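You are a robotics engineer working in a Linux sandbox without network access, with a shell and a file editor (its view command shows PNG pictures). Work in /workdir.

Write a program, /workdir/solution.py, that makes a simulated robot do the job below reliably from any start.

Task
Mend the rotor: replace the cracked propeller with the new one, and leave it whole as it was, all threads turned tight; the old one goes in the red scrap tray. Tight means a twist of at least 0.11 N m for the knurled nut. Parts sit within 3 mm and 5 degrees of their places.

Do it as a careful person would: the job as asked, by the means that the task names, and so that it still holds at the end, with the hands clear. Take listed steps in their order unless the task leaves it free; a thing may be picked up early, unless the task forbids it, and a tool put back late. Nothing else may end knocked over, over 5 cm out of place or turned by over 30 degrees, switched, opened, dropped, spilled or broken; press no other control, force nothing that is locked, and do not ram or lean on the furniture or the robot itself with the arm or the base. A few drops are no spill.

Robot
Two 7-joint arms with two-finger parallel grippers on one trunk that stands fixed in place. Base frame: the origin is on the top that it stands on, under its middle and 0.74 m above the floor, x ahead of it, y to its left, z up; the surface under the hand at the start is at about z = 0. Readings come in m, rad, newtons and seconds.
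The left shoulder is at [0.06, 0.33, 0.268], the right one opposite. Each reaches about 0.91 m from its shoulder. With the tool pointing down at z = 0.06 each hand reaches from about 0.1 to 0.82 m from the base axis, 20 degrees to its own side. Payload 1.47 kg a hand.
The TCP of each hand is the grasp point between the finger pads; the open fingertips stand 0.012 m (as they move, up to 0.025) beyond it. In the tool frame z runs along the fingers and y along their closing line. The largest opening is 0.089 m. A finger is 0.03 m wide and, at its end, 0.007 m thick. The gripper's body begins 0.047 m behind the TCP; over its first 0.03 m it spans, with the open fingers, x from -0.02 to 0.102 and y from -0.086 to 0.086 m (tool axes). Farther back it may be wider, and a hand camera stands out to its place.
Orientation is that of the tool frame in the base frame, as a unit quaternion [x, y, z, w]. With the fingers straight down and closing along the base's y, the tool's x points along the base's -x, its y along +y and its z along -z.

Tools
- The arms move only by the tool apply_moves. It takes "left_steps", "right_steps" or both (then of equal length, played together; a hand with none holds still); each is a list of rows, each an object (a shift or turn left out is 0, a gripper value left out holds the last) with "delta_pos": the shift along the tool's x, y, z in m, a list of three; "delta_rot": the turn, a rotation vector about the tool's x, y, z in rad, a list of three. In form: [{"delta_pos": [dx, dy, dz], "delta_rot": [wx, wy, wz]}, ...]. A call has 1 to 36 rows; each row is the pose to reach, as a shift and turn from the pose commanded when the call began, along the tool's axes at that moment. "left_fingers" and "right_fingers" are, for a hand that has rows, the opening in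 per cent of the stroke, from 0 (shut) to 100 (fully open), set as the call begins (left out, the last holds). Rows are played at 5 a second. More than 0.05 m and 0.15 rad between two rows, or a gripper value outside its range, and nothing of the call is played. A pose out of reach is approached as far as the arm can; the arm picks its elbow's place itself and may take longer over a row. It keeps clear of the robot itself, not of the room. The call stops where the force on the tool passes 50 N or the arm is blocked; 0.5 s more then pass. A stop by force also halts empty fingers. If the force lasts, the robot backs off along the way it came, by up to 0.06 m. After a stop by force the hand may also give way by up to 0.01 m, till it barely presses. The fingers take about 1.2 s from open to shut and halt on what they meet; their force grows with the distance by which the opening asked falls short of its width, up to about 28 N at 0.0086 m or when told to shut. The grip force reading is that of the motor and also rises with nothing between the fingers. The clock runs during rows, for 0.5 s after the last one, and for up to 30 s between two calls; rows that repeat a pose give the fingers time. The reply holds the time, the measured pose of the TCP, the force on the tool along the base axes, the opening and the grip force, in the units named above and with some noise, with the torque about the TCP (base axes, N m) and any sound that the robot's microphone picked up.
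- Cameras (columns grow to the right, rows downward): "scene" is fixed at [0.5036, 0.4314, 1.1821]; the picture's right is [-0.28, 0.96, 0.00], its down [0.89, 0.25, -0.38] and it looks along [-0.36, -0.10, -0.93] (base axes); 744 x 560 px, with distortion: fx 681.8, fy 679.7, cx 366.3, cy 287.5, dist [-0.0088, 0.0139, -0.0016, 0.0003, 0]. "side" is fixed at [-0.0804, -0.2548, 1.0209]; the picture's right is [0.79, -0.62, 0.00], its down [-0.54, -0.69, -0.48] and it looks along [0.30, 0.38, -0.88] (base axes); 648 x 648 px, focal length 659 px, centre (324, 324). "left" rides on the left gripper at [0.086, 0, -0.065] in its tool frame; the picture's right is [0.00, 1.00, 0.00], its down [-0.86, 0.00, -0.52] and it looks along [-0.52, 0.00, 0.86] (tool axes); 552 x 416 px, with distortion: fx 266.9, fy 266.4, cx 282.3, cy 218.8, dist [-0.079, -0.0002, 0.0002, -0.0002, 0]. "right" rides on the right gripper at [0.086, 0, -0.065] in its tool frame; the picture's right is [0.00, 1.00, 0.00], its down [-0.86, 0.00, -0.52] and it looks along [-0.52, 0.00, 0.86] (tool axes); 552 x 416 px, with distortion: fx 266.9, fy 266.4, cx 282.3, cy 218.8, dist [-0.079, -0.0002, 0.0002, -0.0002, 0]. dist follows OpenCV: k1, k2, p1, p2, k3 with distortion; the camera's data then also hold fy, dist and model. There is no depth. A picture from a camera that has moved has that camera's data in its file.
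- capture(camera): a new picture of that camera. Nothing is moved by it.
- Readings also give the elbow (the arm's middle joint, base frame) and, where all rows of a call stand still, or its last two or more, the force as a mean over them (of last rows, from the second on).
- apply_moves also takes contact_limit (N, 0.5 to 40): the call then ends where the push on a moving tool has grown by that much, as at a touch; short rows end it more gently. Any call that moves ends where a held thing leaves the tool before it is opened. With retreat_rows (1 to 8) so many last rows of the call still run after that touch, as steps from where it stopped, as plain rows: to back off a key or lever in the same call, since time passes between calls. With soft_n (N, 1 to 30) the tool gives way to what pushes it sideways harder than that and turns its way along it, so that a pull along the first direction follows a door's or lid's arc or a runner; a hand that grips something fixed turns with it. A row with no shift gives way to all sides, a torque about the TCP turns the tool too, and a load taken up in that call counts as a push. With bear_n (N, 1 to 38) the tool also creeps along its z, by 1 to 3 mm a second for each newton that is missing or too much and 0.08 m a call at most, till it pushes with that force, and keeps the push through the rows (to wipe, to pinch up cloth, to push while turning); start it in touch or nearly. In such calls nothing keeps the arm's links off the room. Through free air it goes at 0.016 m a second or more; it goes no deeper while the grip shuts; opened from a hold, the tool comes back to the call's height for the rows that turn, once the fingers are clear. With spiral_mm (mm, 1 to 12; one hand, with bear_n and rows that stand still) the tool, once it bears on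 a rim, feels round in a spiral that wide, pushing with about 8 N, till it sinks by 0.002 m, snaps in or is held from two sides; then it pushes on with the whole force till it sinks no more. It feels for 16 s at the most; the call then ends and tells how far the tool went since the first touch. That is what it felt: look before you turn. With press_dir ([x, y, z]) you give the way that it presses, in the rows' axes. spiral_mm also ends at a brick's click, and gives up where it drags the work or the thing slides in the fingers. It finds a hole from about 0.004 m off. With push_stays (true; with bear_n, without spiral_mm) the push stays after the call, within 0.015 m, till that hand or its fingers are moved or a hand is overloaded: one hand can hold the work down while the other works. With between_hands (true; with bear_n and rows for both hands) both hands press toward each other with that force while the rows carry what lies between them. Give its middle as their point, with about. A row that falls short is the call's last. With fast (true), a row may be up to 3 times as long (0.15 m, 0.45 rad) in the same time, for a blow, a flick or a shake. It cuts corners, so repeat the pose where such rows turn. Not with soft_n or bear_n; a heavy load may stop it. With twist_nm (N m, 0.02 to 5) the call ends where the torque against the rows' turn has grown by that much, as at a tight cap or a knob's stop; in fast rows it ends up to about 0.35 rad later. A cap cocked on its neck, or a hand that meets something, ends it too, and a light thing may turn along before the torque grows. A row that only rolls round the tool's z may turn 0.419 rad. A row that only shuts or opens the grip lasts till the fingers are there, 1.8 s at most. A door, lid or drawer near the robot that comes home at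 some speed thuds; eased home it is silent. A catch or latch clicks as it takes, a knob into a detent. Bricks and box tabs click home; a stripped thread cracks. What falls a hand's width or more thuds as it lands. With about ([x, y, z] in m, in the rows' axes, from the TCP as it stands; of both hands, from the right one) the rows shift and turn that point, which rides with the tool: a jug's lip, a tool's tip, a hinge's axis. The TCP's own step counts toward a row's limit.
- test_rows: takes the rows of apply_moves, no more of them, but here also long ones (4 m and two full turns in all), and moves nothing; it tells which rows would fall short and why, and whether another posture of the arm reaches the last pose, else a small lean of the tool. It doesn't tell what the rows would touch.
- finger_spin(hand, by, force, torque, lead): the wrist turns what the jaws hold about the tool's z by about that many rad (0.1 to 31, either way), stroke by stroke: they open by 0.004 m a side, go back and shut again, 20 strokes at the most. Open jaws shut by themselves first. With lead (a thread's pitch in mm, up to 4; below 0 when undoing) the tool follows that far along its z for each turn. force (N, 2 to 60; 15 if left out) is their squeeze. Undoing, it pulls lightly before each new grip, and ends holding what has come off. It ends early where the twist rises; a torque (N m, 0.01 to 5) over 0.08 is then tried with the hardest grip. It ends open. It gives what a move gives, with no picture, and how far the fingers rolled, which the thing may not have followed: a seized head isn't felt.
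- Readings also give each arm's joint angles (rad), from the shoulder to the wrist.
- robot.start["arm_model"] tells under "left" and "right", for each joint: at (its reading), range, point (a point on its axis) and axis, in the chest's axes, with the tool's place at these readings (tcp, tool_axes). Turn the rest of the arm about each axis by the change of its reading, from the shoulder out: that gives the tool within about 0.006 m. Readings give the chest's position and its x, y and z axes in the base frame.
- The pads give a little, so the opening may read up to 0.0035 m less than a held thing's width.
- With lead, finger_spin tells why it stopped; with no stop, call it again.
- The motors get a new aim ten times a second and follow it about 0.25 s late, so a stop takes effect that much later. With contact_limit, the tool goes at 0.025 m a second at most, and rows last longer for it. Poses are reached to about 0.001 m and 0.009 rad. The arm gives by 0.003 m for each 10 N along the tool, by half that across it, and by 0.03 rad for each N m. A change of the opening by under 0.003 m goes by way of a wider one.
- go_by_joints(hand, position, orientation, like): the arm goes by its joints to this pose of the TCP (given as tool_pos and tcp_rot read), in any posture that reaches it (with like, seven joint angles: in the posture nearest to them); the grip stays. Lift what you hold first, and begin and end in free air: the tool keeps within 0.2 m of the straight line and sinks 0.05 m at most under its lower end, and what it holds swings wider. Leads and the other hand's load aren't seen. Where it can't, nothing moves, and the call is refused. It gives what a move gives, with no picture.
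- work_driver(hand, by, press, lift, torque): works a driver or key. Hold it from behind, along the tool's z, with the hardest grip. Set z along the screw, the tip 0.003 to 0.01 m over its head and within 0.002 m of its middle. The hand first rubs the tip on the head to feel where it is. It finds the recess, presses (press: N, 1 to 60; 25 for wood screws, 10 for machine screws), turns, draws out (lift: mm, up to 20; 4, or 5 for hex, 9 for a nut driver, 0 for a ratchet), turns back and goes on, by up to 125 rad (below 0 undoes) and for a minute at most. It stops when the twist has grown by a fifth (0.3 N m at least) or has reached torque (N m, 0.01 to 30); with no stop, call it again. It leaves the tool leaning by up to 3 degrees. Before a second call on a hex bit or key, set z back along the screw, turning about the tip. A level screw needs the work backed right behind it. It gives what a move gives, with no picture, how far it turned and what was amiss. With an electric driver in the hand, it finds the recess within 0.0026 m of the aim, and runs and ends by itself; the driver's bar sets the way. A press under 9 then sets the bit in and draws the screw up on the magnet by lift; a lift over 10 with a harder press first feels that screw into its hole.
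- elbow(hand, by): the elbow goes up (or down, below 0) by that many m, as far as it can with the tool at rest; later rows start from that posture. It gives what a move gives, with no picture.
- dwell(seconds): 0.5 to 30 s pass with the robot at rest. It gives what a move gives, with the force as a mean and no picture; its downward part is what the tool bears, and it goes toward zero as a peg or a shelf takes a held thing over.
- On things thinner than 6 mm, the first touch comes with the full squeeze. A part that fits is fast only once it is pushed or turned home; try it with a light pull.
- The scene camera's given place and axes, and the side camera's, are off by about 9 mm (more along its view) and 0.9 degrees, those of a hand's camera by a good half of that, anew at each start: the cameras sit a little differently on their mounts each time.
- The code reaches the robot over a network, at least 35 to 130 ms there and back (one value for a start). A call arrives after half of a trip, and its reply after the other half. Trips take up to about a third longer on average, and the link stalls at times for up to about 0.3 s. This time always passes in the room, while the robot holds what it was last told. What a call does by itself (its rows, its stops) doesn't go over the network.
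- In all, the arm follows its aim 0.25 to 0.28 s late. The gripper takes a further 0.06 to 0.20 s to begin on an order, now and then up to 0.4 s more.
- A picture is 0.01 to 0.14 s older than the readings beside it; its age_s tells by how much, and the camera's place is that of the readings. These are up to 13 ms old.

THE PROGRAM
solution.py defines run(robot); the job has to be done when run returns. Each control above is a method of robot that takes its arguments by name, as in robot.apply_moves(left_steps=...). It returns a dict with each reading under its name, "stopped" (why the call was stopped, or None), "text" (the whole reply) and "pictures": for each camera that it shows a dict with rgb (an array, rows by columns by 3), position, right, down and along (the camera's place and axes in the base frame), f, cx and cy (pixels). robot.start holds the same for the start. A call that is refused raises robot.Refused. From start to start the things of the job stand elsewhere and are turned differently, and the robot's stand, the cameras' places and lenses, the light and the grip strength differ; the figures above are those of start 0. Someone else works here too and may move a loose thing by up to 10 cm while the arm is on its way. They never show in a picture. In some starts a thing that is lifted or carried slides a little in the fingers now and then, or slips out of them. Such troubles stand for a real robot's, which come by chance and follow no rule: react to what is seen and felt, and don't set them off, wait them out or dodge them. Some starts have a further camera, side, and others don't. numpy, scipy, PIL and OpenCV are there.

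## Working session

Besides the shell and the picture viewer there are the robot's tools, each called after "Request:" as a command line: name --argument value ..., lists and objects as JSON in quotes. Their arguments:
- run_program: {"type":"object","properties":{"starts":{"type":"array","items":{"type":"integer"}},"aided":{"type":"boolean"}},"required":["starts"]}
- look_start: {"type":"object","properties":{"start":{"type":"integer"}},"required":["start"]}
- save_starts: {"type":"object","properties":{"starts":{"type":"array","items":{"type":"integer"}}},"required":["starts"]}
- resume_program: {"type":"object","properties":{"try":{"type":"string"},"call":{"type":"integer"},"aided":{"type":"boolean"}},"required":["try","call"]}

Start 0 reads:
t: 0.0
left_tool_pos: [0.3608, 0.4277, 0.3519]
left_tcp_rot: [0.0, 1.0, 0.0, 0.0]
left_wrist_force: [-0.7, 0.3, -0.2]
left_moment: [0.01, 0.03, -0.01]
left_opening: 0.0889
left_gripper_force: 0.1
left_joint angles: [-0.714, -0.576, 0.284, 2.183, 0.154, 1.515, 2.66]
left_elbow: [-0.0182, 0.2414, 0.5413]
right_tool_pos: [0.4627, 0.0066, 0.3147]
right_tcp_rot: [0.0, 1.0, 0.0, 0.0]
right_wrist_force: [-0.6, 0.0, 0.3]
right_moment: [-0.04, 0.02, 0.0]
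right_opening: 0.0887
right_gripper_force: 0.0
right_joint angles: [0.536, 0.161, 0.178, 1.6, -0.03, 1.384, -2.424]
right_elbow: [0.1383, -0.2707, 0.553]
chest position: [-0.0002, 0.0002, 0.2682]
chest axes: [[1.0, 0.0, 0.0], [0.0, 1.0, 0.0], [0.0, 0.0, 1.0]]
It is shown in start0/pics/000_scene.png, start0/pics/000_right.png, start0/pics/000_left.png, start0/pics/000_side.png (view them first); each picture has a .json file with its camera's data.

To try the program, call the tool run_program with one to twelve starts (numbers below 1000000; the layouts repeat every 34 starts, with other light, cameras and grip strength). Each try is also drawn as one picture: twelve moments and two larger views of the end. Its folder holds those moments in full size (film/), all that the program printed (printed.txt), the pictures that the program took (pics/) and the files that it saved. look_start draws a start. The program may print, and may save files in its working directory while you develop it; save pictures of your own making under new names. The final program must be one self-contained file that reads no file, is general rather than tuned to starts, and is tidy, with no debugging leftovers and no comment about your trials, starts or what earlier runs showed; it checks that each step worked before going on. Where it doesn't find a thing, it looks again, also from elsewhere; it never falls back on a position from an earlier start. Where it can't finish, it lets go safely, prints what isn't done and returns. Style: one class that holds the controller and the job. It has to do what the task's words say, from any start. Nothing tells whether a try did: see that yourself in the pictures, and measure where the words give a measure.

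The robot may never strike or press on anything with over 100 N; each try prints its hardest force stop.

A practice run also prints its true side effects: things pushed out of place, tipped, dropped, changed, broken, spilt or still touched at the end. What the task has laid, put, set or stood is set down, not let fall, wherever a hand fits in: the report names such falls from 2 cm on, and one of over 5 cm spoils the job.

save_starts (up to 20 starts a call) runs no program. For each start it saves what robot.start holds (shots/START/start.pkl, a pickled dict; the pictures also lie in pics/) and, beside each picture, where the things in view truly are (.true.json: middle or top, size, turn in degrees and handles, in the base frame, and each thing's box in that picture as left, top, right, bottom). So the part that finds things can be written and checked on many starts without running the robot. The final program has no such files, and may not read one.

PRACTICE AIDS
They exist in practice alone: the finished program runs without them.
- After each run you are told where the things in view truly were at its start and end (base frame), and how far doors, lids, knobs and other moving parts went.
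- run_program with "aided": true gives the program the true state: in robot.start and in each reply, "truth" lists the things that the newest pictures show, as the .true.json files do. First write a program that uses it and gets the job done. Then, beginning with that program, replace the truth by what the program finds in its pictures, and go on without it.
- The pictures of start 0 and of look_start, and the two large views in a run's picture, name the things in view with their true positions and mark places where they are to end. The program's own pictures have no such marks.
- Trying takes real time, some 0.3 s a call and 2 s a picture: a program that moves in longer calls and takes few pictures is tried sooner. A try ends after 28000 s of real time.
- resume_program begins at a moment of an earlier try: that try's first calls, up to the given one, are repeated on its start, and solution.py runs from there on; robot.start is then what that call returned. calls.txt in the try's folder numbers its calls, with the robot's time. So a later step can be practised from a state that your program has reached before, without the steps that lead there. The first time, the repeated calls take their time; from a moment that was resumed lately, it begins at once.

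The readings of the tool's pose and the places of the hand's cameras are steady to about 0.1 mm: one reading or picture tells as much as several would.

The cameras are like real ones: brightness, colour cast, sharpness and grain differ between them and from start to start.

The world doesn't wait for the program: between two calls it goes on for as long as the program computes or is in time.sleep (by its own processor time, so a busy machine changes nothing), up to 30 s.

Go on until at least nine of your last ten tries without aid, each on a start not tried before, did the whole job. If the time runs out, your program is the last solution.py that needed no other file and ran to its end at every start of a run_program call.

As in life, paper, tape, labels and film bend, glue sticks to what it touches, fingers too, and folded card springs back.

```bash
cd /workdir; ls -laR . | head -60; cat start0/pics/*.json; nproc; free -g; python3 -c "import cv2, scipy, numpy; print(cv2.__version__, scipy.__version__, numpy.__version__)"; pip list 2>/dev/null
```

```text
.:
total 16
drwxr-xr-x  4 agent agent 4096 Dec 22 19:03 .
drwxr-xr-x 22 root  root  4096 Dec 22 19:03 ..
drwxr-xr-x  2 agent agent 4096 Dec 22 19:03 pics
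drwxr-xr-x  3 agent agent 4096 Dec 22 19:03 start0

./pics:
total 8
drwxr-xr-x 2 agent agent 4096 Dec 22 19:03 .
drwxr-xr-x 4 agent agent 4096 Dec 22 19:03 ..

./start0:
total 12
drwxr-xr-x 3 agent agent 4096 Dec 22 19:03 .
drwxr-xr-x 4 agent agent 4096 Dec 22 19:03 ..
drwxr-xr-x 2 agent agent 4096 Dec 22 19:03 pics

./start0/pics:
total 1492
drwxr-xr-x 2 agent agent   4096 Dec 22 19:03 .
drwxr-xr-x 3 agent agent   4096 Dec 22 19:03 ..
-rw-r--r-- 1 agent agent    275 Jan  1  1970 000_left.json
-rw-r--r-- 1 agent agent 262105 Jan  1  1970 000_left.png
-rw-r--r-- 1 agent agent    275 Jan  1  1970 000_right.json
-rw-r--r-- 1 agent agent 255552 Jan  1  1970 000_right.png
-rw-r--r-- 1 agent agent    277 Jan  1  1970 000_scene.json
-rw-r--r-- 1 agent agent 471030 Jan  1  1970 000_scene.png
-rw-r--r-- 1 agent agent    199 Jan  1  1970 000_side.json
-rw-r--r-- 1 agent agent 510001 Jan  1  1970 000_side.png
{"position": [0.2746, 0.4271, 0.4169], "right": [0.0002, 1.0, -0.0014], "down": [0.8553, 0.0006, 0.5181], "along": [0.5181, -0.0013, -0.8553], "f": 266.9, "cx": 282.3, "cy": 218.8, "fy": 266.4, "dist": [-0.079, -0.0002, 0.0002, -0.0002, 0], "model": "radial", "age_s": 0.121}{"position": [0.3773, 0.0064, 0.3805], "right": [-0.0001, 1.0, -0.0018], "down": [0.8552, 0.001, 0.5184], "along": [0.5184, -0.0014, -0.8552], "f": 266.9, "cx": 282.3, "cy": 218.8, "fy": 266.4, "dist": [-0.079, -0.0002, 0.0002, -0.0002, 0], "model": "radial", "age_s": 0.126}{"position": [0.5036, 0.4314, 1.1821], "right": [-0.2753, 0.9614, 0.0], "down": [0.8899, 0.2549, -0.3782], "along": [-0.3636, -0.1041, -0.9257], "f": 681.8, "cx": 366.3, "cy": 287.5, "fy": 679.7, "dist": [-0.0088, 0.0139, -0.0016, 0.0003, 0], "model": "radial", "age_s": 0.115}{"position": [-0.0804, -0.2548, 1.0209], "right": [0.785, -0.6195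, 0.0], "down": [-0.5427, -0.6878, -0.4822], "along": [0.2987, 0.3785, -0.8761], "f": 658.8, "cx": 324.0, "cy": 324.0, "age_s": 0.114}2
               total        used        free      shared  buff/cache   available
Mem:               3           0           3           0           0           3
Swap:              0           0           0
4.12.0 1.16.1 2.3.5
```

View /workdir/start0/pics/000_scene.png

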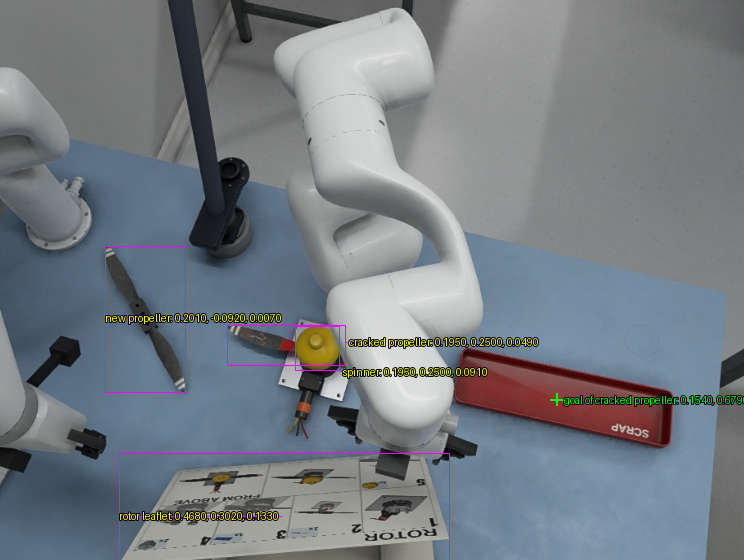

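View /workdir/start0/pics/000_right.png

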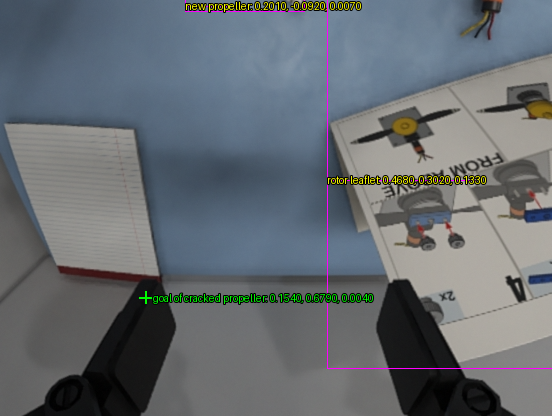

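View /workdir/start0/pics/000_left.png

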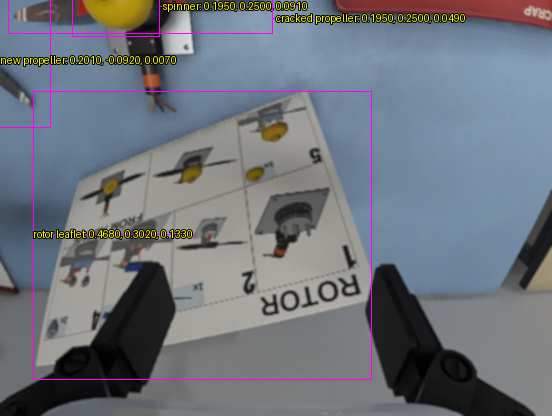

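View /workdir/start0/pics/000_side.png

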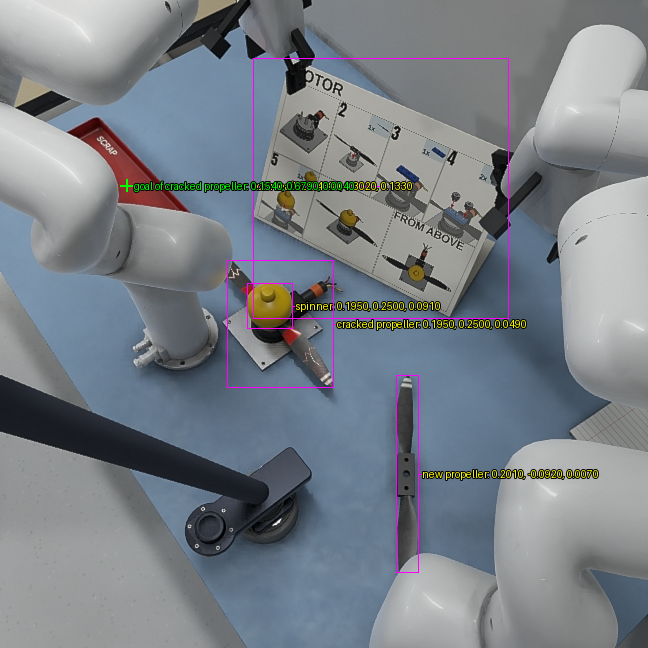

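Request:
save_starts --starts '[0,1,2,3,4,5,6,7,8,9,10,11,12,13,14,15,16,17,18,19]'

```text
shots/0: start.pkl, pics/000_scene.true.json, pics/000_right.true.json, pics/000_left.true.json, pics/000_side.true.json
shots/1: start.pkl, pics/000_scene.true.json, pics/000_right.true.json, pics/000_left.true.json, pics/000_side.true.json
shots/2: start.pkl, pics/000_scene.true.json, pics/000_right.true.json, pics/000_left.true.json, pics/000_side.true.json
shots/3: start.pkl, pics/000_scene.true.json, pics/000_right.true.json, pics/000_left.true.json, pics/000_side.true.json
shots/4: start.pkl, pics/000_scene.true.json, pics/000_right.true.json, pics/000_left.true.json, pics/000_side.true.json
shots/5: start.pkl, pics/000_scene.true.json, pics/000_right.true.json, pics/000_left.true.json, pics/000_side.true.json
shots/6: start.pkl, pics/000_scene.true.json, pics/000_right.true.json, pics/000_left.true.json, pics/000_side.true.json
shots/7: start.pkl, pics/000_scene.true.json, pics/000_right.true.json, pics/000_left.true.json, pics/000_side.true.json
shots/8: start.pkl, pics/000_scene.true.json, pics/000_right.true.json, pics/000_left.true.json, pics/000_side.true.json
shots/9: start.pkl, pics/000_scene.true.json, pics/000_right.true.json, pics/000_left.true.json, pics/000_side.true.json
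shots/10: start.pkl, pics/000_scene.true.json, pics/000_right.true.json, pics/000_left.true.json, pics/000_side.true.json
shots/11: start.pkl, pics/000_scene.true.json, pics/000_right.true.json, pics/000_left.true.json, pics/000_side.true.json
shots/12: start.pkl, pics/000_scene.true.json, pics/000_right.true.json, pics/000_left.true.json, pics/000_side.true.json
shots/13: start.pkl, pics/000_scene.true.json, pics/000_right.true.json, pics/000_left.true.json, pics/000_side.true.json
shots/14: start.pkl, pics/000_scene.true.json, pics/000_right.true.json, pics/000_left.true.json, pics/000_side.true.json
shots/15: start.pkl, pics/000_scene.true.json, pics/000_right.true.json, pics/000_left.true.json, pics/000_side.true.json
shots/16: start.pkl, pics/000_scene.true.json, pics/000_right.true.json, pics/000_left.true.json, pics/000_side.true.json
shots/17: start.pkl, pics/000_scene.true.json, pics/000_right.true.json, pics/000_left.true.json, pics/000_side.true.json
shots/18: start.pkl, pics/000_scene.true.json, pics/000_right.true.json, pics/000_left.true.json, pics/000_side.true.json
shots/19: start.pkl, pics/000_scene.true.json, pics/000_right.true.json, pics/000_left.true.json, pics/000_side.true.json
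```

```bash
cd /workdir; ls shots shots/0 shots/0/pics; cat shots/0/pics/*side*.true.json
```

```text
shots:
0
1
10
11
12
13
14
15
16
17
18
19
2
3
4
5
6
7
8
9

shots/0:
pics
start.pkl

shots/0/pics:
000_left.json
000_left.png
000_left.true.json
000_right.json
000_right.png
000_right.true.json
000_scene.json
000_scene.png
000_scene.true.json
000_side.json
000_side.png
000_side.true.json
{"time_s": 0.0, "things": [{"name": "new propeller", "centre": [0.201, -0.092, 0.007], "size": [0.34, 0.034, 0.013], "yaw": 48.0, "tilt": 0, "foot_top_z": [0.0, 0.013], "box": [396, 375, 418, 572]}, {"name": "spinner", "centre": [0.195, 0.25, 0.091], "size": [0.074, 0.074, 0.055], "yaw": -90.0, "tilt": 0, "foot_top_z": [0.064, 0.119], "box": [247, 283, 292, 328]}, {"name": "cracked propeller", "centre": [0.195, 0.25, 0.049], "size": [0.34, 0.034, 0.013], "yaw": -90.0, "tilt": 0, "foot_top_z": [0.042, 0.055], "box": [227, 260, 333, 387]}, {"name": "red scrap tray", "top": [0.154, 0.679, 0.004], "size": [0.362, 0.092], "yaw": -88.0}, {"name": "rotor leaflet", "centre": [0.468, 0.302, 0.133], "size": [0.42, 0.193, 0.265], "yaw": -70.0, "tilt": 0, "foot_top_z": [0.0, 0.265], "box": [253, 58, 508, 318]}]}
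```

Request:
save_starts --starts '[20,21,22,23,24,25,26,27,28,29,30,31,32,33]'

```text
shots/20: start.pkl, pics/000_scene.true.json, pics/000_right.true.json, pics/000_left.true.json, pics/000_side.true.json
shots/21: start.pkl, pics/000_scene.true.json, pics/000_right.true.json, pics/000_left.true.json, pics/000_side.true.json
shots/22: start.pkl, pics/000_scene.true.json, pics/000_right.true.json, pics/000_left.true.json, pics/000_side.true.json
shots/23: start.pkl, pics/000_scene.true.json, pics/000_right.true.json, pics/000_left.true.json, pics/000_side.true.json
shots/24: start.pkl, pics/000_scene.true.json, pics/000_right.true.json, pics/000_left.true.json, pics/000_side.true.json
shots/25: start.pkl, pics/000_scene.true.json, pics/000_right.true.json, pics/000_left.true.json, pics/000_side.true.json
shots/26: start.pkl, pics/000_scene.true.json, pics/000_right.true.json, pics/000_left.true.json, pics/000_side.true.json
shots/27: start.pkl, pics/000_scene.true.json, pics/000_right.true.json, pics/000_left.true.json, pics/000_side.true.json
shots/28: start.pkl, pics/000_scene.true.json, pics/000_right.true.json, pics/000_left.true.json, pics/000_side.true.json
shots/29: start.pkl, pics/000_scene.true.json, pics/000_right.true.json, pics/000_left.true.json, pics/000_side.true.json
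shots/30: start.pkl, pics/000_scene.true.json, pics/000_right.true.json, pics/000_left.true.json, pics/000_side.true.json
shots/31: start.pkl, pics/000_scene.true.json, pics/000_right.true.json, pics/000_left.true.json, pics/000_side.true.json
shots/32: start.pkl, pics/000_scene.true.json, pics/000_right.true.json, pics/000_left.true.json, pics/000_side.true.json
shots/33: start.pkl, pics/000_scene.true.json, pics/000_right.true.json, pics/000_left.true.json, pics/000_side.true.json
```

```bash
cd /workdir; cat > /tmp/l.py <<'E'
import pickle, json, glob
s=pickle.load(open('shots/0/start.pkl','rb'))
for k,v in s.items():
    if k=='pictures':
        for c,p in v.items(): print(c,{a:(b if a!='rgb' else b.shape) for a,b in p.items()})
    else: print(k,repr(v))
for i in range(34):
    try: s=pickle.load(open(f'shots/{i}/start.pkl','rb'))
    except: continue
    th={}
    for f in glob.glob(f'shots/{i}/pics/*.true.json'):
        for t in json.load(open(f))['things']: th[t['name']]=t
    print(i,list(s['pictures']), s['left_tool_pos'], s['right_tool_pos'], s['pictures']['scene']['position'])
    for n,t in sorted(th.items()): print('    ',n,t.get('centre',t.get('top')),t['size'],t['yaw'])
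E
python3 /tmp/l.py
```

```text
stopped None
text 't: 0.0\nleft_tool_pos: [0.3608, 0.4277, 0.3519]\nleft_tcp_rot: [0.0, 1.0, 0.0, 0.0]\nleft_wrist_force: [-0.7, 0.3, -0.2]\nleft_moment: [0.01, 0.03, -0.01]\nleft_opening: 0.0889\nleft_gripper_force: 0.1\nleft_joint angles: [-0.714, -0.576, 0.284, 2.183, 0.154, 1.515, 2.66]\nleft_elbow: [-0.0182, 0.2414, 0.5413]\nright_tool_pos: [0.4627, 0.0066, 0.3147]\nright_tcp_rot: [0.0, 1.0, 0.0, 0.0]\nright_wrist_force: [-0.6, 0.0, 0.3]\nright_moment: [-0.04, 0.02, 0.0]\nright_opening: 0.0887\nright_gripper_force: 0.0\nright_joint angles: [0.536, 0.161, 0.178, 1.6, -0.03, 1.384, -2.424]\nright_elbow: [0.1383, -0.2707, 0.553]\nchest position: [-0.0002, 0.0002, 0.2682]\nchest axes: [[1.0, 0.0, 0.0], [0.0, 1.0, 0.0], [0.0, 0.0, 1.0]]'
t 0.0
left_tool_pos [0.3608, 0.4277, 0.3519]
left_tcp_rot [0.0, 1.0, 0.0, 0.0]
left_wrist_force [-0.7, 0.3, -0.2]
left_moment [0.01, 0.03, -0.01]
left_opening 0.0889
left_gripper_force 0.1
left_joint angles [-0.714, -0.576, 0.284, 2.183, 0.154, 1.515, 2.66]
left_elbow [-0.0182, 0.2414, 0.5413]
right_tool_pos [0.4627, 0.0066, 0.3147]
right_tcp_rot [0.0, 1.0, 0.0, 0.0]
right_wrist_force [-0.6, 0.0, 0.3]
right_moment [-0.04, 0.02, 0.0]
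right_opening 0.0887
right_gripper_force 0.0
right_joint angles [0.536, 0.161, 0.178, 1.6, -0.03, 1.384, -2.424]
right_elbow [0.1383, -0.2707, 0.553]
chest position [-0.0002, 0.0002, 0.2682]
chest axes [[1.0, 0.0, 0.0], [0.0, 1.0, 0.0], [0.0, 0.0, 1.0]]
scene {'position': array([0.5036, 0.4314, 1.1821]), 'right': array([-0.2753,  0.9614,  0.    ]), 'down': array([ 0.8899,  0.2549, -0.3782]), 'along': array([-0.3636, -0.1041, -0.9257]), 'f': 681.8, 'cx': 366.3, 'cy': 287.5, 'fy': 679.7, 'dist': array([-0.0088,  0.0139, -0.0016,  0.0003,  0.    ]), 'model': 'radial', 'age_s': 0.115, 'rgb': (560, 744, 3)}
right {'position': array([0.3773, 0.0064, 0.3805]), 'right': array([-1.0e-04,  1.0e+00, -1.8e-03]), 'down': array([0.8552, 0.001 , 0.5184]), 'along': array([ 0.5184, -0.0014, -0.8552]), 'f': 266.9, 'cx': 282.3, 'cy': 218.8, 'fy': 266.4, 'dist': array([-0.079 , -0.0002,  0.0002, -0.0002,  0.    ]), 'model': 'radial', 'age_s': 0.126, 'rgb': (416, 552, 3)}
left {'position': array([0.2746, 0.4271, 0.4169]), 'right': array([ 2.0e-04,  1.0e+00, -1.4e-03]), 'down': array([8.553e-01, 6.000e-04, 5.181e-01]), 'along': array([ 0.5181, -0.0013, -0.8553]), 'f': 266.9, 'cx': 282.3, 'cy': 218.8, 'fy': 266.4, 'dist': array([-0.079 , -0.0002,  0.0002, -0.0002,  0.    ]), 'model': 'radial', 'age_s': 0.121, 'rgb': (416, 552, 3)}
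side {'position': array([-0.0804, -0.2548,  1.0209]), 'right': array([ 0.785 , -0.6195,  0.    ]), 'down': array([-0.5427, -0.6878, -0.4822]), 'along': array([ 0.2987,  0.3785, -0.8761]), 'f': 658.8, 'cx': 324.0, 'cy': 324.0, 'age_s': 0.114, 'rgb': (648, 648, 3)}
arm_model {'left': {'at': [-0.71419, -0.57509, 0.28414, 2.18358, 0.15341, 1.51529, 2.65918], 'range': [[-3.05433, 3.05433], [-2.02458, 2.05949], [-3.05433, 3.05433], [-0.05236, 3.15905], [-3.05433, 3.05433], [-1.65806, 3.10669], [-3.05433, 3.05433]], 'point': [[0.06, 0.33, 0.0], [0.06, 0.33, 0.0], [-0.0604, 0.2256, 0.2459], [-0.0188, 0.2422, 0.2733], [0.2934, 0.3923, 0.3308], [0.2934, 0.3923, 0.3308], [0.3607, 0.4276, 0.2338]], 'axis': [[0.0, 0.0, -1.0], [-0.655, 0.7556, 0.0], [0.411, 0.3563, -0.8391], [-0.4509, 0.8794, 0.1525], [-0.8845, -0.4632, 0.0555], [-0.4639, 0.8859, 0.0], [0.0, 0.0, 1.0]], 'slides': [False, False, False, False, False, False, False], 'tcp': [0.3607, 0.4276, 0.084], 'tool_axes': [[-1.0, 0.0001, 0.0], [0.0001, 1.0, 0.0], [0.0, 0.0, -1.0]]}, 'right': {'at': [0.53512, 0.16022, 0.17837, 1.60012, -0.02897, 1.38387, -2.42513], 'range': [[-3.05433, 3.05433], [-2.02458, 2.05949], [-3.05433, 3.05433], [-0.05236, 3.15905], [-3.05433, 3.05433], [-1.65806, 3.10669], [-3.05433, 3.05433]], 'point': [[0.06, -0.33, 0.0], [0.06, -0.33, 0.0], [0.1002, -0.3062, 0.2893], [0.1393, -0.2721, 0.281], [0.4054, -0.0433, 0.2935], [0.4054, -0.0433, 0.2935], [0.4627, 0.0066, 0.1965]], 'axis': [[0.0, 0.0, 1.0], [-0.51, 0.8602, 0.0], [0.1373, 0.0814, 0.9872], [-0.6525, 0.7572, 0.0283], [0.7409, 0.6454, -0.1859], [-0.6568, 0.754, -0.0001], [0.0001, -0.0001, -1.0]], 'slides': [False, False, False, False, False, False, False], 'tcp': [0.4627, 0.0066, 0.0467], 'tool_axes': [[-1.0, -0.0001, -0.0001], [-0.0001, 1.0, -0.0001],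 [0.0001, -0.0001, -1.0]]}}
0 ['scene', 'right', 'left', 'side'] [0.3608, 0.4277, 0.3519] [0.4627, 0.0066, 0.3147] [0.5036 0.4314 1.1821]
     cracked propeller [0.195, 0.25, 0.049] [0.34, 0.034, 0.013] -90.0
     new propeller [0.201, -0.092, 0.007] [0.34, 0.034, 0.013] 48.0
     red scrap tray [0.154, 0.679, 0.004] [0.362, 0.092] -88.0
     rotor leaflet [0.468, 0.302, 0.133] [0.42, 0.193, 0.265] -70.0
     spinner [0.195, 0.25, 0.091] [0.074, 0.074, 0.055] -90.0
1 ['scene', 'right', 'left', 'side'] [0.3732, 0.4438, 0.4034] [0.3874, 0.056, 0.2975] [0.2769 0.3363 1.2564]
     clamp plate [0.245, 0.3, 0.059] [0.064, 0.024, 0.008] -90.0
     cracked propeller [0.245, 0.3, 0.049] [0.34, 0.034, 0.013] -90.0
     new propeller [0.172, -0.106, 0.007] [0.34, 0.034, 0.013] -67.0
     red scrap tray [0.173, 0.689, 0.004] [0.362, 0.092] -71.0
     rotor leaflet [0.496, 0.386, 0.133] [0.42, 0.193, 0.265] -80.0
     spinner [0.245, 0.3, 0.091] [0.074, 0.074, 0.055] -90.0
2 ['scene', 'right', 'left', 'side'] [0.3463, 0.4632, 0.387] [0.3868, 0.0612, 0.3081] [-0.0568  0.1511  1.213 ]
     clamp plate [0.245, 0.3, 0.059] [0.064, 0.024, 0.008] -90.0
     cracked propeller [0.245, 0.3, 0.049] [0.34, 0.034, 0.013] -90.0
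     new propeller [0.307, -0.076, 0.007] [0.34, 0.034, 0.013] -96.0
     red scrap tray [0.284, 0.694, 0.004] [0.362, 0.092] -76.0
     rotor leaflet [0.528, 0.219, 0.133] [0.42, 0.193, 0.265] -82.0
     scrap tray [0.284, 0.694, 0.015] [0.37, 0.1, 0.03] -76.0
     spinner [0.245, 0.3, 0.091] [0.074, 0.074, 0.055] -90.0
3 ['scene', 'right', 'left', 'side'] [0.4047, 0.4228, 0.305] [0.4617, 0.0295, 0.3317] [-0.1862  0.0095  1.4139]
     cracked propeller [0.245, 0.25, 0.049] [0.34, 0.034, 0.013] -90.0
     new propeller [0.273, -0.001, 0.007] [0.34, 0.034, 0.013] -111.0
     red scrap tray [0.146, 0.59, 0.004] [0.362, 0.092] -88.0
     rotor leaflet [0.568, 0.166, 0.133] [0.42, 0.193, 0.265] -102.0
     scrap tray [0.146, 0.59, 0.015] [0.37, 0.1, 0.03] -88.0
     spinner [0.245, 0.25, 0.091] [0.074, 0.074, 0.055] -90.0
4 ['scene', 'right', 'left', 'side'] [0.3613, 0.5162, 0.404] [0.3855, 0.0698, 0.3265] [0.2555 0.4842 1.2187]
     cracked propeller [0.245, 0.3, 0.049] [0.34, 0.034, 0.013] -90.0
     new propeller [0.258, -0.077, 0.007] [0.34, 0.034, 0.013] 128.0
     red scrap tray [0.157, 0.689, 0.004] [0.362, 0.092] -99.0
     rotor leaflet [0.502, 0.335, 0.133] [0.42, 0.193, 0.265] -103.0
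     spinner [0.245, 0.3, 0.091] [0.074, 0.074, 0.055] -90.0
5 ['scene', 'right', 'left', 'side'] [0.3688, 0.4777, 0.328] [0.495, 0.0283, 0.3129] [0.4452 0.3426 1.1982]
     cracked propeller [0.245, 0.3, 0.049] [0.34, 0.034, 0.013] -90.0
     new propeller [0.211, -0.042, 0.007] [0.34, 0.034, 0.013] 35.0
     red scrap tray [0.264, 0.691, 0.004] [0.362, 0.092] -98.0
     rotor leaflet [0.501, 0.362, 0.133] [0.42, 0.193, 0.265] -91.0
     scrap tray [0.264, 0.691, 0.015] [0.37, 0.1, 0.03] -98.0
     spinner [0.245, 0.3, 0.091] [0.074, 0.074, 0.055] -90.0
6 ['scene', 'right', 'left', 'side'] [0.4182, 0.4855, 0.3161] [0.3865, 0.0655, 0.3371] [0.2091 0.1848 1.2415]
     cracked propeller [0.245, 0.3, 0.049] [0.34, 0.034, 0.013] -90.0
     new propeller [0.202, -0.089, 0.007] [0.34, 0.034, 0.013] -111.0
     red scrap tray [0.168, 0.695, 0.004] [0.362, 0.092] -92.0
     rotor leaflet [0.487, 0.366, 0.133] [0.42, 0.193, 0.265] -78.0
     scrap tray [0.168, 0.695, 0.015] [0.37, 0.1, 0.03] -92.0
     spinner [0.245, 0.3, 0.091] [0.074, 0.074, 0.055] -90.0
7 ['scene', 'right', 'left', 'side'] [0.3162, -0.0519, 0.4003] [0.3942, -0.5052, 0.2978] [-0.2291 -0.0859  1.2177]
     clamp plate [0.195, -0.15, 0.059] [0.064, 0.024, 0.008] -90.0
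     cracked propeller [0.195, -0.15, 0.049] [0.34, 0.034, 0.013] -90.0
     new propeller [0.13, -0.583, 0.007] [0.34, 0.034, 0.013] 78.0
     notepad [0.59, -0.72, 0.004] [0.21, 0.297, 0.008] -96.0
     red scrap tray [0.217, 0.252, 0.004] [0.362, 0.092] -99.0
     rotor leaflet [0.506, -0.175, 0.133] [0.42, 0.193, 0.265] -98.0
     spinner [0.195, -0.15, 0.091] [0.074, 0.074, 0.055] -90.0
8 ['scene', 'right', 'left', 'side'] [0.4051, 0.4633, 0.3936] [0.4621, 0.024, 0.3433] [0.2717 0.2079 1.1567]
     clamp plate [0.245, 0.3, 0.059] [0.064, 0.024, 0.008] -90.0
     cracked propeller [0.245, 0.3, 0.049] [0.34, 0.034, 0.013] -90.0
     new propeller [0.243, -0.012, 0.007] [0.34, 0.034, 0.013] -175.0
     red scrap tray [0.281, 0.692, 0.004] [0.362, 0.092] -103.0
     rotor leaflet [0.552, 0.308, 0.133] [0.42, 0.193, 0.265] -79.0
     spinner [0.245, 0.3, 0.091] [0.074, 0.074, 0.055] -90.0
9 ['scene', 'right', 'left', 'side'] [0.3838, -0.0765, 0.3036] [0.4044, -0.4265, 0.3191] [ 0.1158 -0.0861  1.1947]
     cracked propeller [0.315, -0.251, 0.049] [0.34, 0.034, 0.013] -45.0
     new propeller [0.401, -0.539, 0.007] [0.34, 0.034, 0.013] -13.0
     red scrap tray [0.16, 0.061, 0.004] [0.362, 0.092] -46.0
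     rotor leaflet [0.573, -0.139, 0.133] [0.42, 0.193, 0.265] -45.0
     scrap tray [0.16, 0.061, 0.015] [0.37, 0.1, 0.03] -46.0
     spinner [0.315, -0.251, 0.091] [0.074, 0.074, 0.055] -45.0
10 ['scene', 'right', 'left', 'side'] [0.2994, 0.4263, 0.3982] [0.3917, 0.0044, 0.3977] [0.2463 0.1122 1.4878]
     cracked propeller [0.245, 0.3, 0.049] [0.34, 0.034, 0.013] -90.0
     new propeller [0.197, 0.189, 0.007] [0.34, 0.034, 0.013] -12.0
     red scrap tray [0.315, 0.738, 0.004] [0.362, 0.092] -109.0
     rotor leaflet [0.548, 0.239, 0.133] [0.42, 0.193, 0.265] -100.0
     spinner [0.245, 0.3, 0.091] [0.074, 0.074, 0.055] -90.0
11 ['scene', 'right', 'left', 'side'] [0.3605, 0.3777, 0.3535] [0.3892, 0.0423, 0.3448] [0.1759 0.0792 1.2707]
     cracked propeller [0.245, 0.3, 0.049] [0.34, 0.034, 0.013] -90.0
     new propeller [0.333, -0.148, 0.007] [0.34, 0.034, 0.013] -95.0
     red scrap tray [0.268, 0.69, 0.004] [0.362, 0.092] -83.0
     rotor leaflet [0.507, 0.27, 0.133] [0.42, 0.193, 0.265] -84.0
     spinner [0.245, 0.3, 0.091] [0.074, 0.074, 0.055] -90.0
12 ['scene', 'right', 'left', 'side'] [0.3781, 0.4166, 0.3101] [0.4621, 0.0255, 0.3523] [-0.0581  0.1968  1.1584]
     cracked propeller [0.245, 0.2, 0.049] [0.34, 0.034, 0.013] -90.0
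     new propeller [0.266, -0.057, 0.007] [0.34, 0.034, 0.013] 60.0
     red scrap tray [0.178, 0.613, 0.004] [0.362, 0.092] -111.0
     rotor leaflet [0.515, 0.229, 0.133] [0.42, 0.193, 0.265] -80.0
     scrap tray [0.178, 0.613, 0.015] [0.37, 0.1, 0.03] -111.0
     spinner [0.245, 0.2, 0.091] [0.074, 0.074, 0.055] -90.0
13 ['scene', 'right', 'left', 'side'] [0.3801, 0.5271, 0.3744] [0.4627, 0.0169, 0.3627] [0.3233 0.227  1.1203]
     cracked propeller [0.245, 0.25, 0.049] [0.34, 0.034, 0.013] -90.0
     new propeller [0.23, 0.022, 0.007] [0.34, 0.034, 0.013] -11.0
     red scrap tray [0.3, 0.634, 0.004] [0.362, 0.092] -82.0
     rotor leaflet [0.566, 0.187, 0.133] [0.42, 0.193, 0.265] -90.0
     scrap tray [0.3, 0.634, 0.015] [0.37, 0.1, 0.03] -82.0
     spinner [0.245, 0.25, 0.091] [0.074, 0.074, 0.055] -90.0
14 ['scene', 'right', 'left', 'side'] [0.3874, 0.5129, 0.3703] [0.3866, 0.0615, 0.357] [-0.062   0.0257  1.1672]
     cracked propeller [0.245, 0.25, 0.049] [0.34, 0.034, 0.013] -90.0
     new propeller [0.339, -0.09, 0.007] [0.34, 0.034, 0.013] 79.0
     red scrap tray [0.159, 0.664, 0.004] [0.362, 0.092] -79.0
     rotor leaflet [0.572, 0.224, 0.133] [0.42, 0.193, 0.265] -102.0
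     spinner [0.245, 0.25, 0.091] [0.074, 0.074, 0.055] -90.0
15 ['scene', 'right', 'left', 'side'] [0.1863, 0.71, 0.3896] [0.3885, 0.0502, 0.3576] [0.2504 0.4155 1.192 ]
     cracked propeller [0.195, 0.3, 0.049] [0.34, 0.034, 0.013] -90.0
     new propeller [0.262, -0.096, 0.007] [0.34, 0.034, 0.013] -173.0
     red scrap tray [0.252, 0.675, 0.004] [0.362, 0.092] -84.0
     rotor leaflet [0.527, 0.294, 0.133] [0.42, 0.193, 0.265] -102.0
     scrap tray [0.252, 0.675, 0.015] [0.37, 0.1, 0.03] -84.0
     spinner [0.195, 0.3, 0.091] [0.074, 0.074, 0.055] -90.0
16 ['scene', 'right', 'left', 'side'] [0.357, 0.4871, 0.373] [0.3879, 0.0542, 0.3456] [-0.2309  0.0669  1.5633]
     cracked propeller [0.245, 0.3, 0.049] [0.34, 0.034, 0.013] -90.0
     new propeller [0.284, -0.175, 0.007] [0.34, 0.034, 0.013] 132.0
     red scrap tray [0.173, 0.722, 0.004] [0.362, 0.092] -85.0
     rotor leaflet [0.526, 0.28, 0.133] [0.42, 0.193, 0.265] -89.0
     spinner [0.245, 0.3, 0.091] [0.074, 0.074, 0.055] -90.0
17 ['scene', 'right', 'left', 'side'] [0.3708, 0.4351, 0.3538] [0.3854, 0.0692, 0.3425] [-0.1491 -0.0623  1.4571]
     clamp plate [0.195, 0.25, 0.059] [0.064, 0.024, 0.008] -90.0
     cracked propeller [0.195, 0.25, 0.049] [0.34, 0.034, 0.013] -90.0
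     new propeller [0.211, -0.016, 0.007] [0.34, 0.034, 0.013] -98.0
     red scrap tray [0.247, 0.674, 0.004] [0.362, 0.092] -93.0
     rotor leaflet [0.529, 0.326, 0.133] [0.42, 0.193, 0.265] -79.0
     scrap tray [0.247, 0.674, 0.015] [0.37, 0.1, 0.03] -93.0
     spinner [0.195, 0.25, 0.091] [0.074, 0.074, 0.055] -90.0
18 ['scene', 'right', 'left', 'side'] [0.3791, 0.4238, 0.329] [0.3888, 0.0464, 0.3048] [0.3755 0.2549 1.5162]
     cracked propeller [0.195, 0.25, 0.049] [0.34, 0.034, 0.013] -90.0
     new propeller [0.254, -0.045, 0.007] [0.34, 0.034, 0.013] -175.0
     red scrap tray [0.276, 0.665, 0.004] [0.362, 0.092] -72.0
     rotor leaflet [0.52, 0.219, 0.133] [0.42, 0.193, 0.265] -85.0
     scrap tray [0.276, 0.665, 0.015] [0.37, 0.1, 0.03] -72.0
     spinner [0.195, 0.25, 0.091] [0.074, 0.074, 0.055] -90.0
19 ['scene', 'right', 'left', 'side'] [0.3647, 0.5263, 0.3073] [0.3867, 0.0613, 0.3164] [-0.1092  0.1191  1.3925]
     clamp plate [0.245, 0.3, 0.059] [0.064, 0.024, 0.008] -90.0
     cracked propeller [0.245, 0.3, 0.049] [0.34, 0.034, 0.013] -90.0
     new propeller [0.251, 0.155, 0.007] [0.34, 0.034, 0.013] -32.0
     red scrap tray [0.261, 0.738, 0.004] [0.362, 0.092] -71.0
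     rotor leaflet [0.57, 0.397, 0.133] [0.42, 0.193, 0.265] -87.0
     scrap tray [0.261, 0.738, 0.015] [0.37, 0.1, 0.03] -71.0
     spinner [0.245, 0.3, 0.091] [0.074, 0.074, 0.055] -90.0
20 ['scene', 'right', 'left', 'side'] [0.4139, 0.4483, 0.3008] [0.3189, 0.0319, 0.3789] [0.4698 0.3875 1.1532]
     cracked propeller [0.195, 0.25, 0.049] [0.34, 0.034, 0.013] -90.0
     new propeller [0.196, -0.049, 0.007] [0.34, 0.034, 0.013] -129.0
     red scrap tray [0.133, 0.654, 0.004] [0.362, 0.092] -101.0
     rotor leaflet [0.509, 0.347, 0.133] [0.42, 0.193, 0.265] -99.0
     spinner [0.195, 0.25, 0.091] [0.074, 0.074, 0.055] -90.0
21 ['scene', 'right', 'left', 'side'] [0.1863, 0.7101, 0.314] [0.3857, 0.0666, 0.3212] [0.4407 0.4332 1.1384]
     clamp plate [0.195, 0.3, 0.059] [0.064, 0.024, 0.008] -90.0
     cracked propeller [0.195, 0.3, 0.049] [0.34, 0.034, 0.013] -90.0
     new propeller [0.246, -0.031, 0.007] [0.34, 0.034, 0.013] -178.0
     red scrap tray [0.176, 0.712, 0.004] [0.362, 0.092] -93.0
     rotor leaflet [0.472, 0.341, 0.133] [0.42, 0.193, 0.265] -89.0
     scrap tray [0.176, 0.712, 0.015] [0.37, 0.1, 0.03] -93.0
     spinner [0.195, 0.3, 0.091] [0.074, 0.074, 0.055] -90.0
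22 ['scene', 'right', 'left', 'side'] [0.3699, 0.5534, 0.3817] [0.386, 0.0667, 0.3454] [0.2512 0.4345 1.2275]
     cracked propeller [0.245, 0.3, 0.049] [0.34, 0.034, 0.013] -90.0
     new propeller [0.189, 0.003, 0.007] [0.34, 0.034, 0.013] 111.0
     red scrap tray [0.234, 0.733, 0.004] [0.362, 0.092] -91.0
     rotor leaflet [0.509, 0.311, 0.133] [0.42, 0.193, 0.265] -91.0
     scrap tray [0.234, 0.733, 0.015] [0.37, 0.1, 0.03] -91.0
     spinner [0.245, 0.3, 0.091] [0.074, 0.074, 0.055] -90.0
23 ['scene', 'right', 'left', 'side'] [0.1862, 0.71, 0.3075] [0.3149, 0.0588, 0.3976] [0.2193 0.2018 1.2823]
     clamp plate [0.195, 0.3, 0.059] [0.064, 0.024, 0.008] -90.0
     cracked propeller [0.195, 0.3, 0.049] [0.34, 0.034, 0.013] -90.0
     new propeller [0.189, -0.141, 0.007] [0.34, 0.034, 0.013] 95.0
     red scrap tray [0.234, 0.686, 0.004] [0.362, 0.092] -79.0
     scrap tray [0.234, 0.686, 0.015] [0.37, 0.1, 0.03] -79.0
     spinner [0.195, 0.3, 0.091] [0.074, 0.074, 0.055] -90.0
24 ['scene', 'right', 'left', 'side'] [0.3999, 0.4214, 0.3177] [0.3854, 0.0702, 0.3348] [ 0.1256 -0.1159  1.4578]
     cracked propeller [0.245, 0.3, 0.049] [0.34, 0.034, 0.013] -90.0
     new propeller [0.186, 0.016, 0.007] [0.34, 0.034, 0.013] -49.0
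     red scrap tray [0.221, 0.693, 0.004] [0.362, 0.092] -108.0
     rotor leaflet [0.532, 0.386, 0.133] [0.42, 0.193, 0.265] -88.0
     scrap tray [0.221, 0.693, 0.015] [0.37, 0.1, 0.03] -108.0
     spinner [0.245, 0.3, 0.091] [0.074, 0.074, 0.055] -90.0
25 ['scene', 'right', 'left', 'side'] [0.3422, 0.3695, 0.3956] [0.3903, 0.0303, 0.3038] [0.2458 0.3512 1.1636]
     clamp plate [0.195, 0.25, 0.059] [0.064, 0.024, 0.008] -90.0
     cracked propeller [0.195, 0.25, 0.049] [0.34, 0.034, 0.013] -90.0
     new propeller [0.228, 0.038, 0.007] [0.34, 0.034, 0.013] -136.0
     red scrap tray [0.122, 0.675, 0.004] [0.362, 0.092] -74.0
     rotor leaflet [0.529, 0.221, 0.133] [0.42, 0.193, 0.265] -98.0
     spinner [0.195, 0.25, 0.091] [0.074, 0.074, 0.055] -90.0
26 ['scene', 'right', 'left', 'side'] [0.314, 0.3399, 0.4032] [0.3846, 0.0712, 0.3394] [-0.1403  0.4137  1.1807]
     cracked propeller [0.245, 0.3, 0.049] [0.34, 0.034, 0.013] -90.0
     new propeller [0.217, -0.156, 0.007] [0.34, 0.034, 0.013] 2.0
     red scrap tray [0.267, 0.721, 0.004] [0.362, 0.092] -85.0
     rotor leaflet [0.58, 0.302, 0.133] [0.42, 0.193, 0.265] -105.0
     spinner [0.245, 0.3, 0.091] [0.074, 0.074, 0.055] -90.0
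27 ['scene', 'right', 'left', 'side'] [0.319, -0.029, 0.3749] [0.3601, -0.3855, 0.3367] [ 0.2352 -0.1152  1.1883]
     cracked propeller [0.195, -0.15, 0.049] [0.34, 0.034, 0.013] -90.0
     new propeller [0.262, -0.384, 0.007] [0.34, 0.034, 0.013] -71.0
     red scrap tray [0.223, 0.24, 0.004] [0.362, 0.092] -102.0
     rotor leaflet [0.494, -0.251, 0.133] [0.42, 0.193, 0.265] -86.0
     spinner [0.195, -0.15, 0.091] [0.074, 0.074, 0.055] -90.0
28 ['scene', 'right', 'left', 'side'] [0.3748, 0.4544, 0.3232] [0.4626, 0.0137, 0.3427] [-0.0264  0.0324  1.1877]
     cracked propeller [0.195, 0.25, 0.049] [0.34, 0.034, 0.013] -90.0
     new propeller [0.23, -0.142, 0.007] [0.34, 0.034, 0.013] 49.0
     red scrap tray [0.147, 0.643, 0.004] [0.362, 0.092] -87.0
     rotor leaflet [0.533, 0.303, 0.133] [0.42, 0.193, 0.265] -76.0
     scrap tray [0.147, 0.643, 0.015] [0.37, 0.1, 0.03] -87.0
     spinner [0.195, 0.25, 0.091] [0.074, 0.074, 0.055] -90.0
29 ['scene', 'right', 'left', 'side'] [0.3845, 0.4559, 0.4024] [0.3912, 0.0191, 0.3879] [-0.0875  0.6529  1.074 ]
     cracked propeller [0.245, 0.3, 0.049] [0.34, 0.034, 0.013] -90.0
     new propeller [0.347, 0.176, 0.007] [0.34, 0.034, 0.013] -86.0
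     red scrap tray [0.186, 0.706, 0.004] [0.362, 0.092] -86.0
     rotor leaflet [0.546, 0.316, 0.133] [0.42, 0.193, 0.265] -100.0
     spinner [0.245, 0.3, 0.091] [0.074, 0.074, 0.055] -90.0
30 ['scene', 'right', 'left', 'side'] [0.3959, 0.5347, 0.3776] [0.3914, 0.0098, 0.3868] [0.4189 0.2247 1.1325]
     cracked propeller [0.195, 0.25, 0.049] [0.34, 0.034, 0.013] -90.0
     new propeller [0.322, -0.032, 0.007] [0.34, 0.034, 0.013] 174.0
     red scrap tray [0.154, 0.667, 0.004] [0.362, 0.092] -97.0
     rotor leaflet [0.447, 0.37, 0.133] [0.42, 0.193, 0.265] -85.0
     spinner [0.195, 0.25, 0.091] [0.074, 0.074, 0.055] -90.0
31 ['scene', 'right', 'left', 'side'] [0.4055, 0.496, 0.2945] [0.3151, 0.059, 0.3994] [0.2421 0.1756 1.5188]
     clamp plate [0.195, 0.25, 0.059] [0.064, 0.024, 0.008] -90.0
     cracked propeller [0.195, 0.25, 0.049] [0.34, 0.034, 0.013] -90.0
     new propeller [0.175, 0.025, 0.007] [0.34, 0.034, 0.013] -81.0
     red scrap tray [0.13, 0.662, 0.004] [0.362, 0.092] -93.0
     rotor leaflet [0.514, 0.322, 0.133] [0.42, 0.193, 0.265] -76.0
     scrap tray [0.13, 0.662, 0.015] [0.37, 0.1, 0.03] -93.0
     spinner [0.195, 0.25, 0.091] [0.074, 0.074, 0.055] -90.0
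32 ['scene', 'right', 'left', 'side'] [0.426, 0.4419, 0.3484] [0.3148, 0.0595, 0.3976] [0.3406 0.2886 1.5832]
     cracked propeller [0.245, 0.3, 0.049] [0.34, 0.034, 0.013] -90.0
     new propeller [0.148, 0.012, 0.007] [0.34, 0.034, 0.013] -73.0
     red scrap tray [0.283, 0.73, 0.004] [0.362, 0.092] -100.0
     rotor leaflet [0.538, 0.317, 0.133] [0.42, 0.193, 0.265] -105.0
     spinner [0.245, 0.3, 0.091] [0.074, 0.074, 0.055] -90.0
33 ['scene', 'right', 'left', 'side'] [0.3821, 0.4718, 0.3636] [0.3897, 0.0362, 0.3572] [0.3071 0.3888 1.1531]
     cracked propeller [0.195, 0.25, 0.049] [0.34, 0.034, 0.013] -90.0
     new propeller [0.294, 0.077, 0.007] [0.34, 0.034, 0.013] -90.0
     red scrap tray [0.235, 0.648, 0.004] [0.362, 0.092] -88.0
     rotor leaflet [0.48, 0.385, 0.133] [0.42, 0.193, 0.265] -106.0
     scrap tray [0.235, 0.648, 0.015] [0.37, 0.1, 0.03] -88.0
     spinner [0.195, 0.25, 0.091] [0.074, 0.074, 0.055] -90.0
```

```bash
cd /workdir; mkdir -p dev; cat > dev/sheet.py <<'E'
import sys, cv2, numpy as np
def sheet(files, out, cols, w=None, labels=None):
    ims=[]
    for i,f in enumerate(files):
        im=cv2.imread(f) if isinstance(f,str) else f.copy()
        if w: im=cv2.resize(im,(w,int(im.shape[0]*w/im.shape[1])),interpolation=cv2.INTER_AREA if w<im.shape[1] else cv2.INTER_CUBIC)
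        if labels: cv2.putText(im,str(labels[i]),(5,20),0,0.6,(0,255,255),2)
        ims.append(im)
    H=max(i.shape[0] for i in ims); W=max(i.shape[1] for i in ims)
    rows=(len(ims)+cols-1)//cols
    S=np.zeros((H*rows,W*cols,3),np.uint8)
    for k,im in enumerate(ims):
        r,c=divmod(k,cols); S[r*H:r*H+im.shape[0],c*W:c*W+im.shape[1]]=im
    cv2.imwrite(out,S)
E
cd dev; python3 -c "
from sheet import *
for k in range(3):
    ids=list(range(12*k,min(34,12*k+12)))
    sheet([f'../shots/{i}/pics/000_scene.png' for i in ids],f'/tmp/s{k}.png',4,500,ids)
im=cv2.imread('../shots/0/pics/000_side.png'); cv2.imwrite('/tmp/leaf.png',cv2.resize(im[50:330,240:520],None,fx=4,fy=4,interpolation=cv2.INTER_CUBIC))
"
```

```text
(no output)
```

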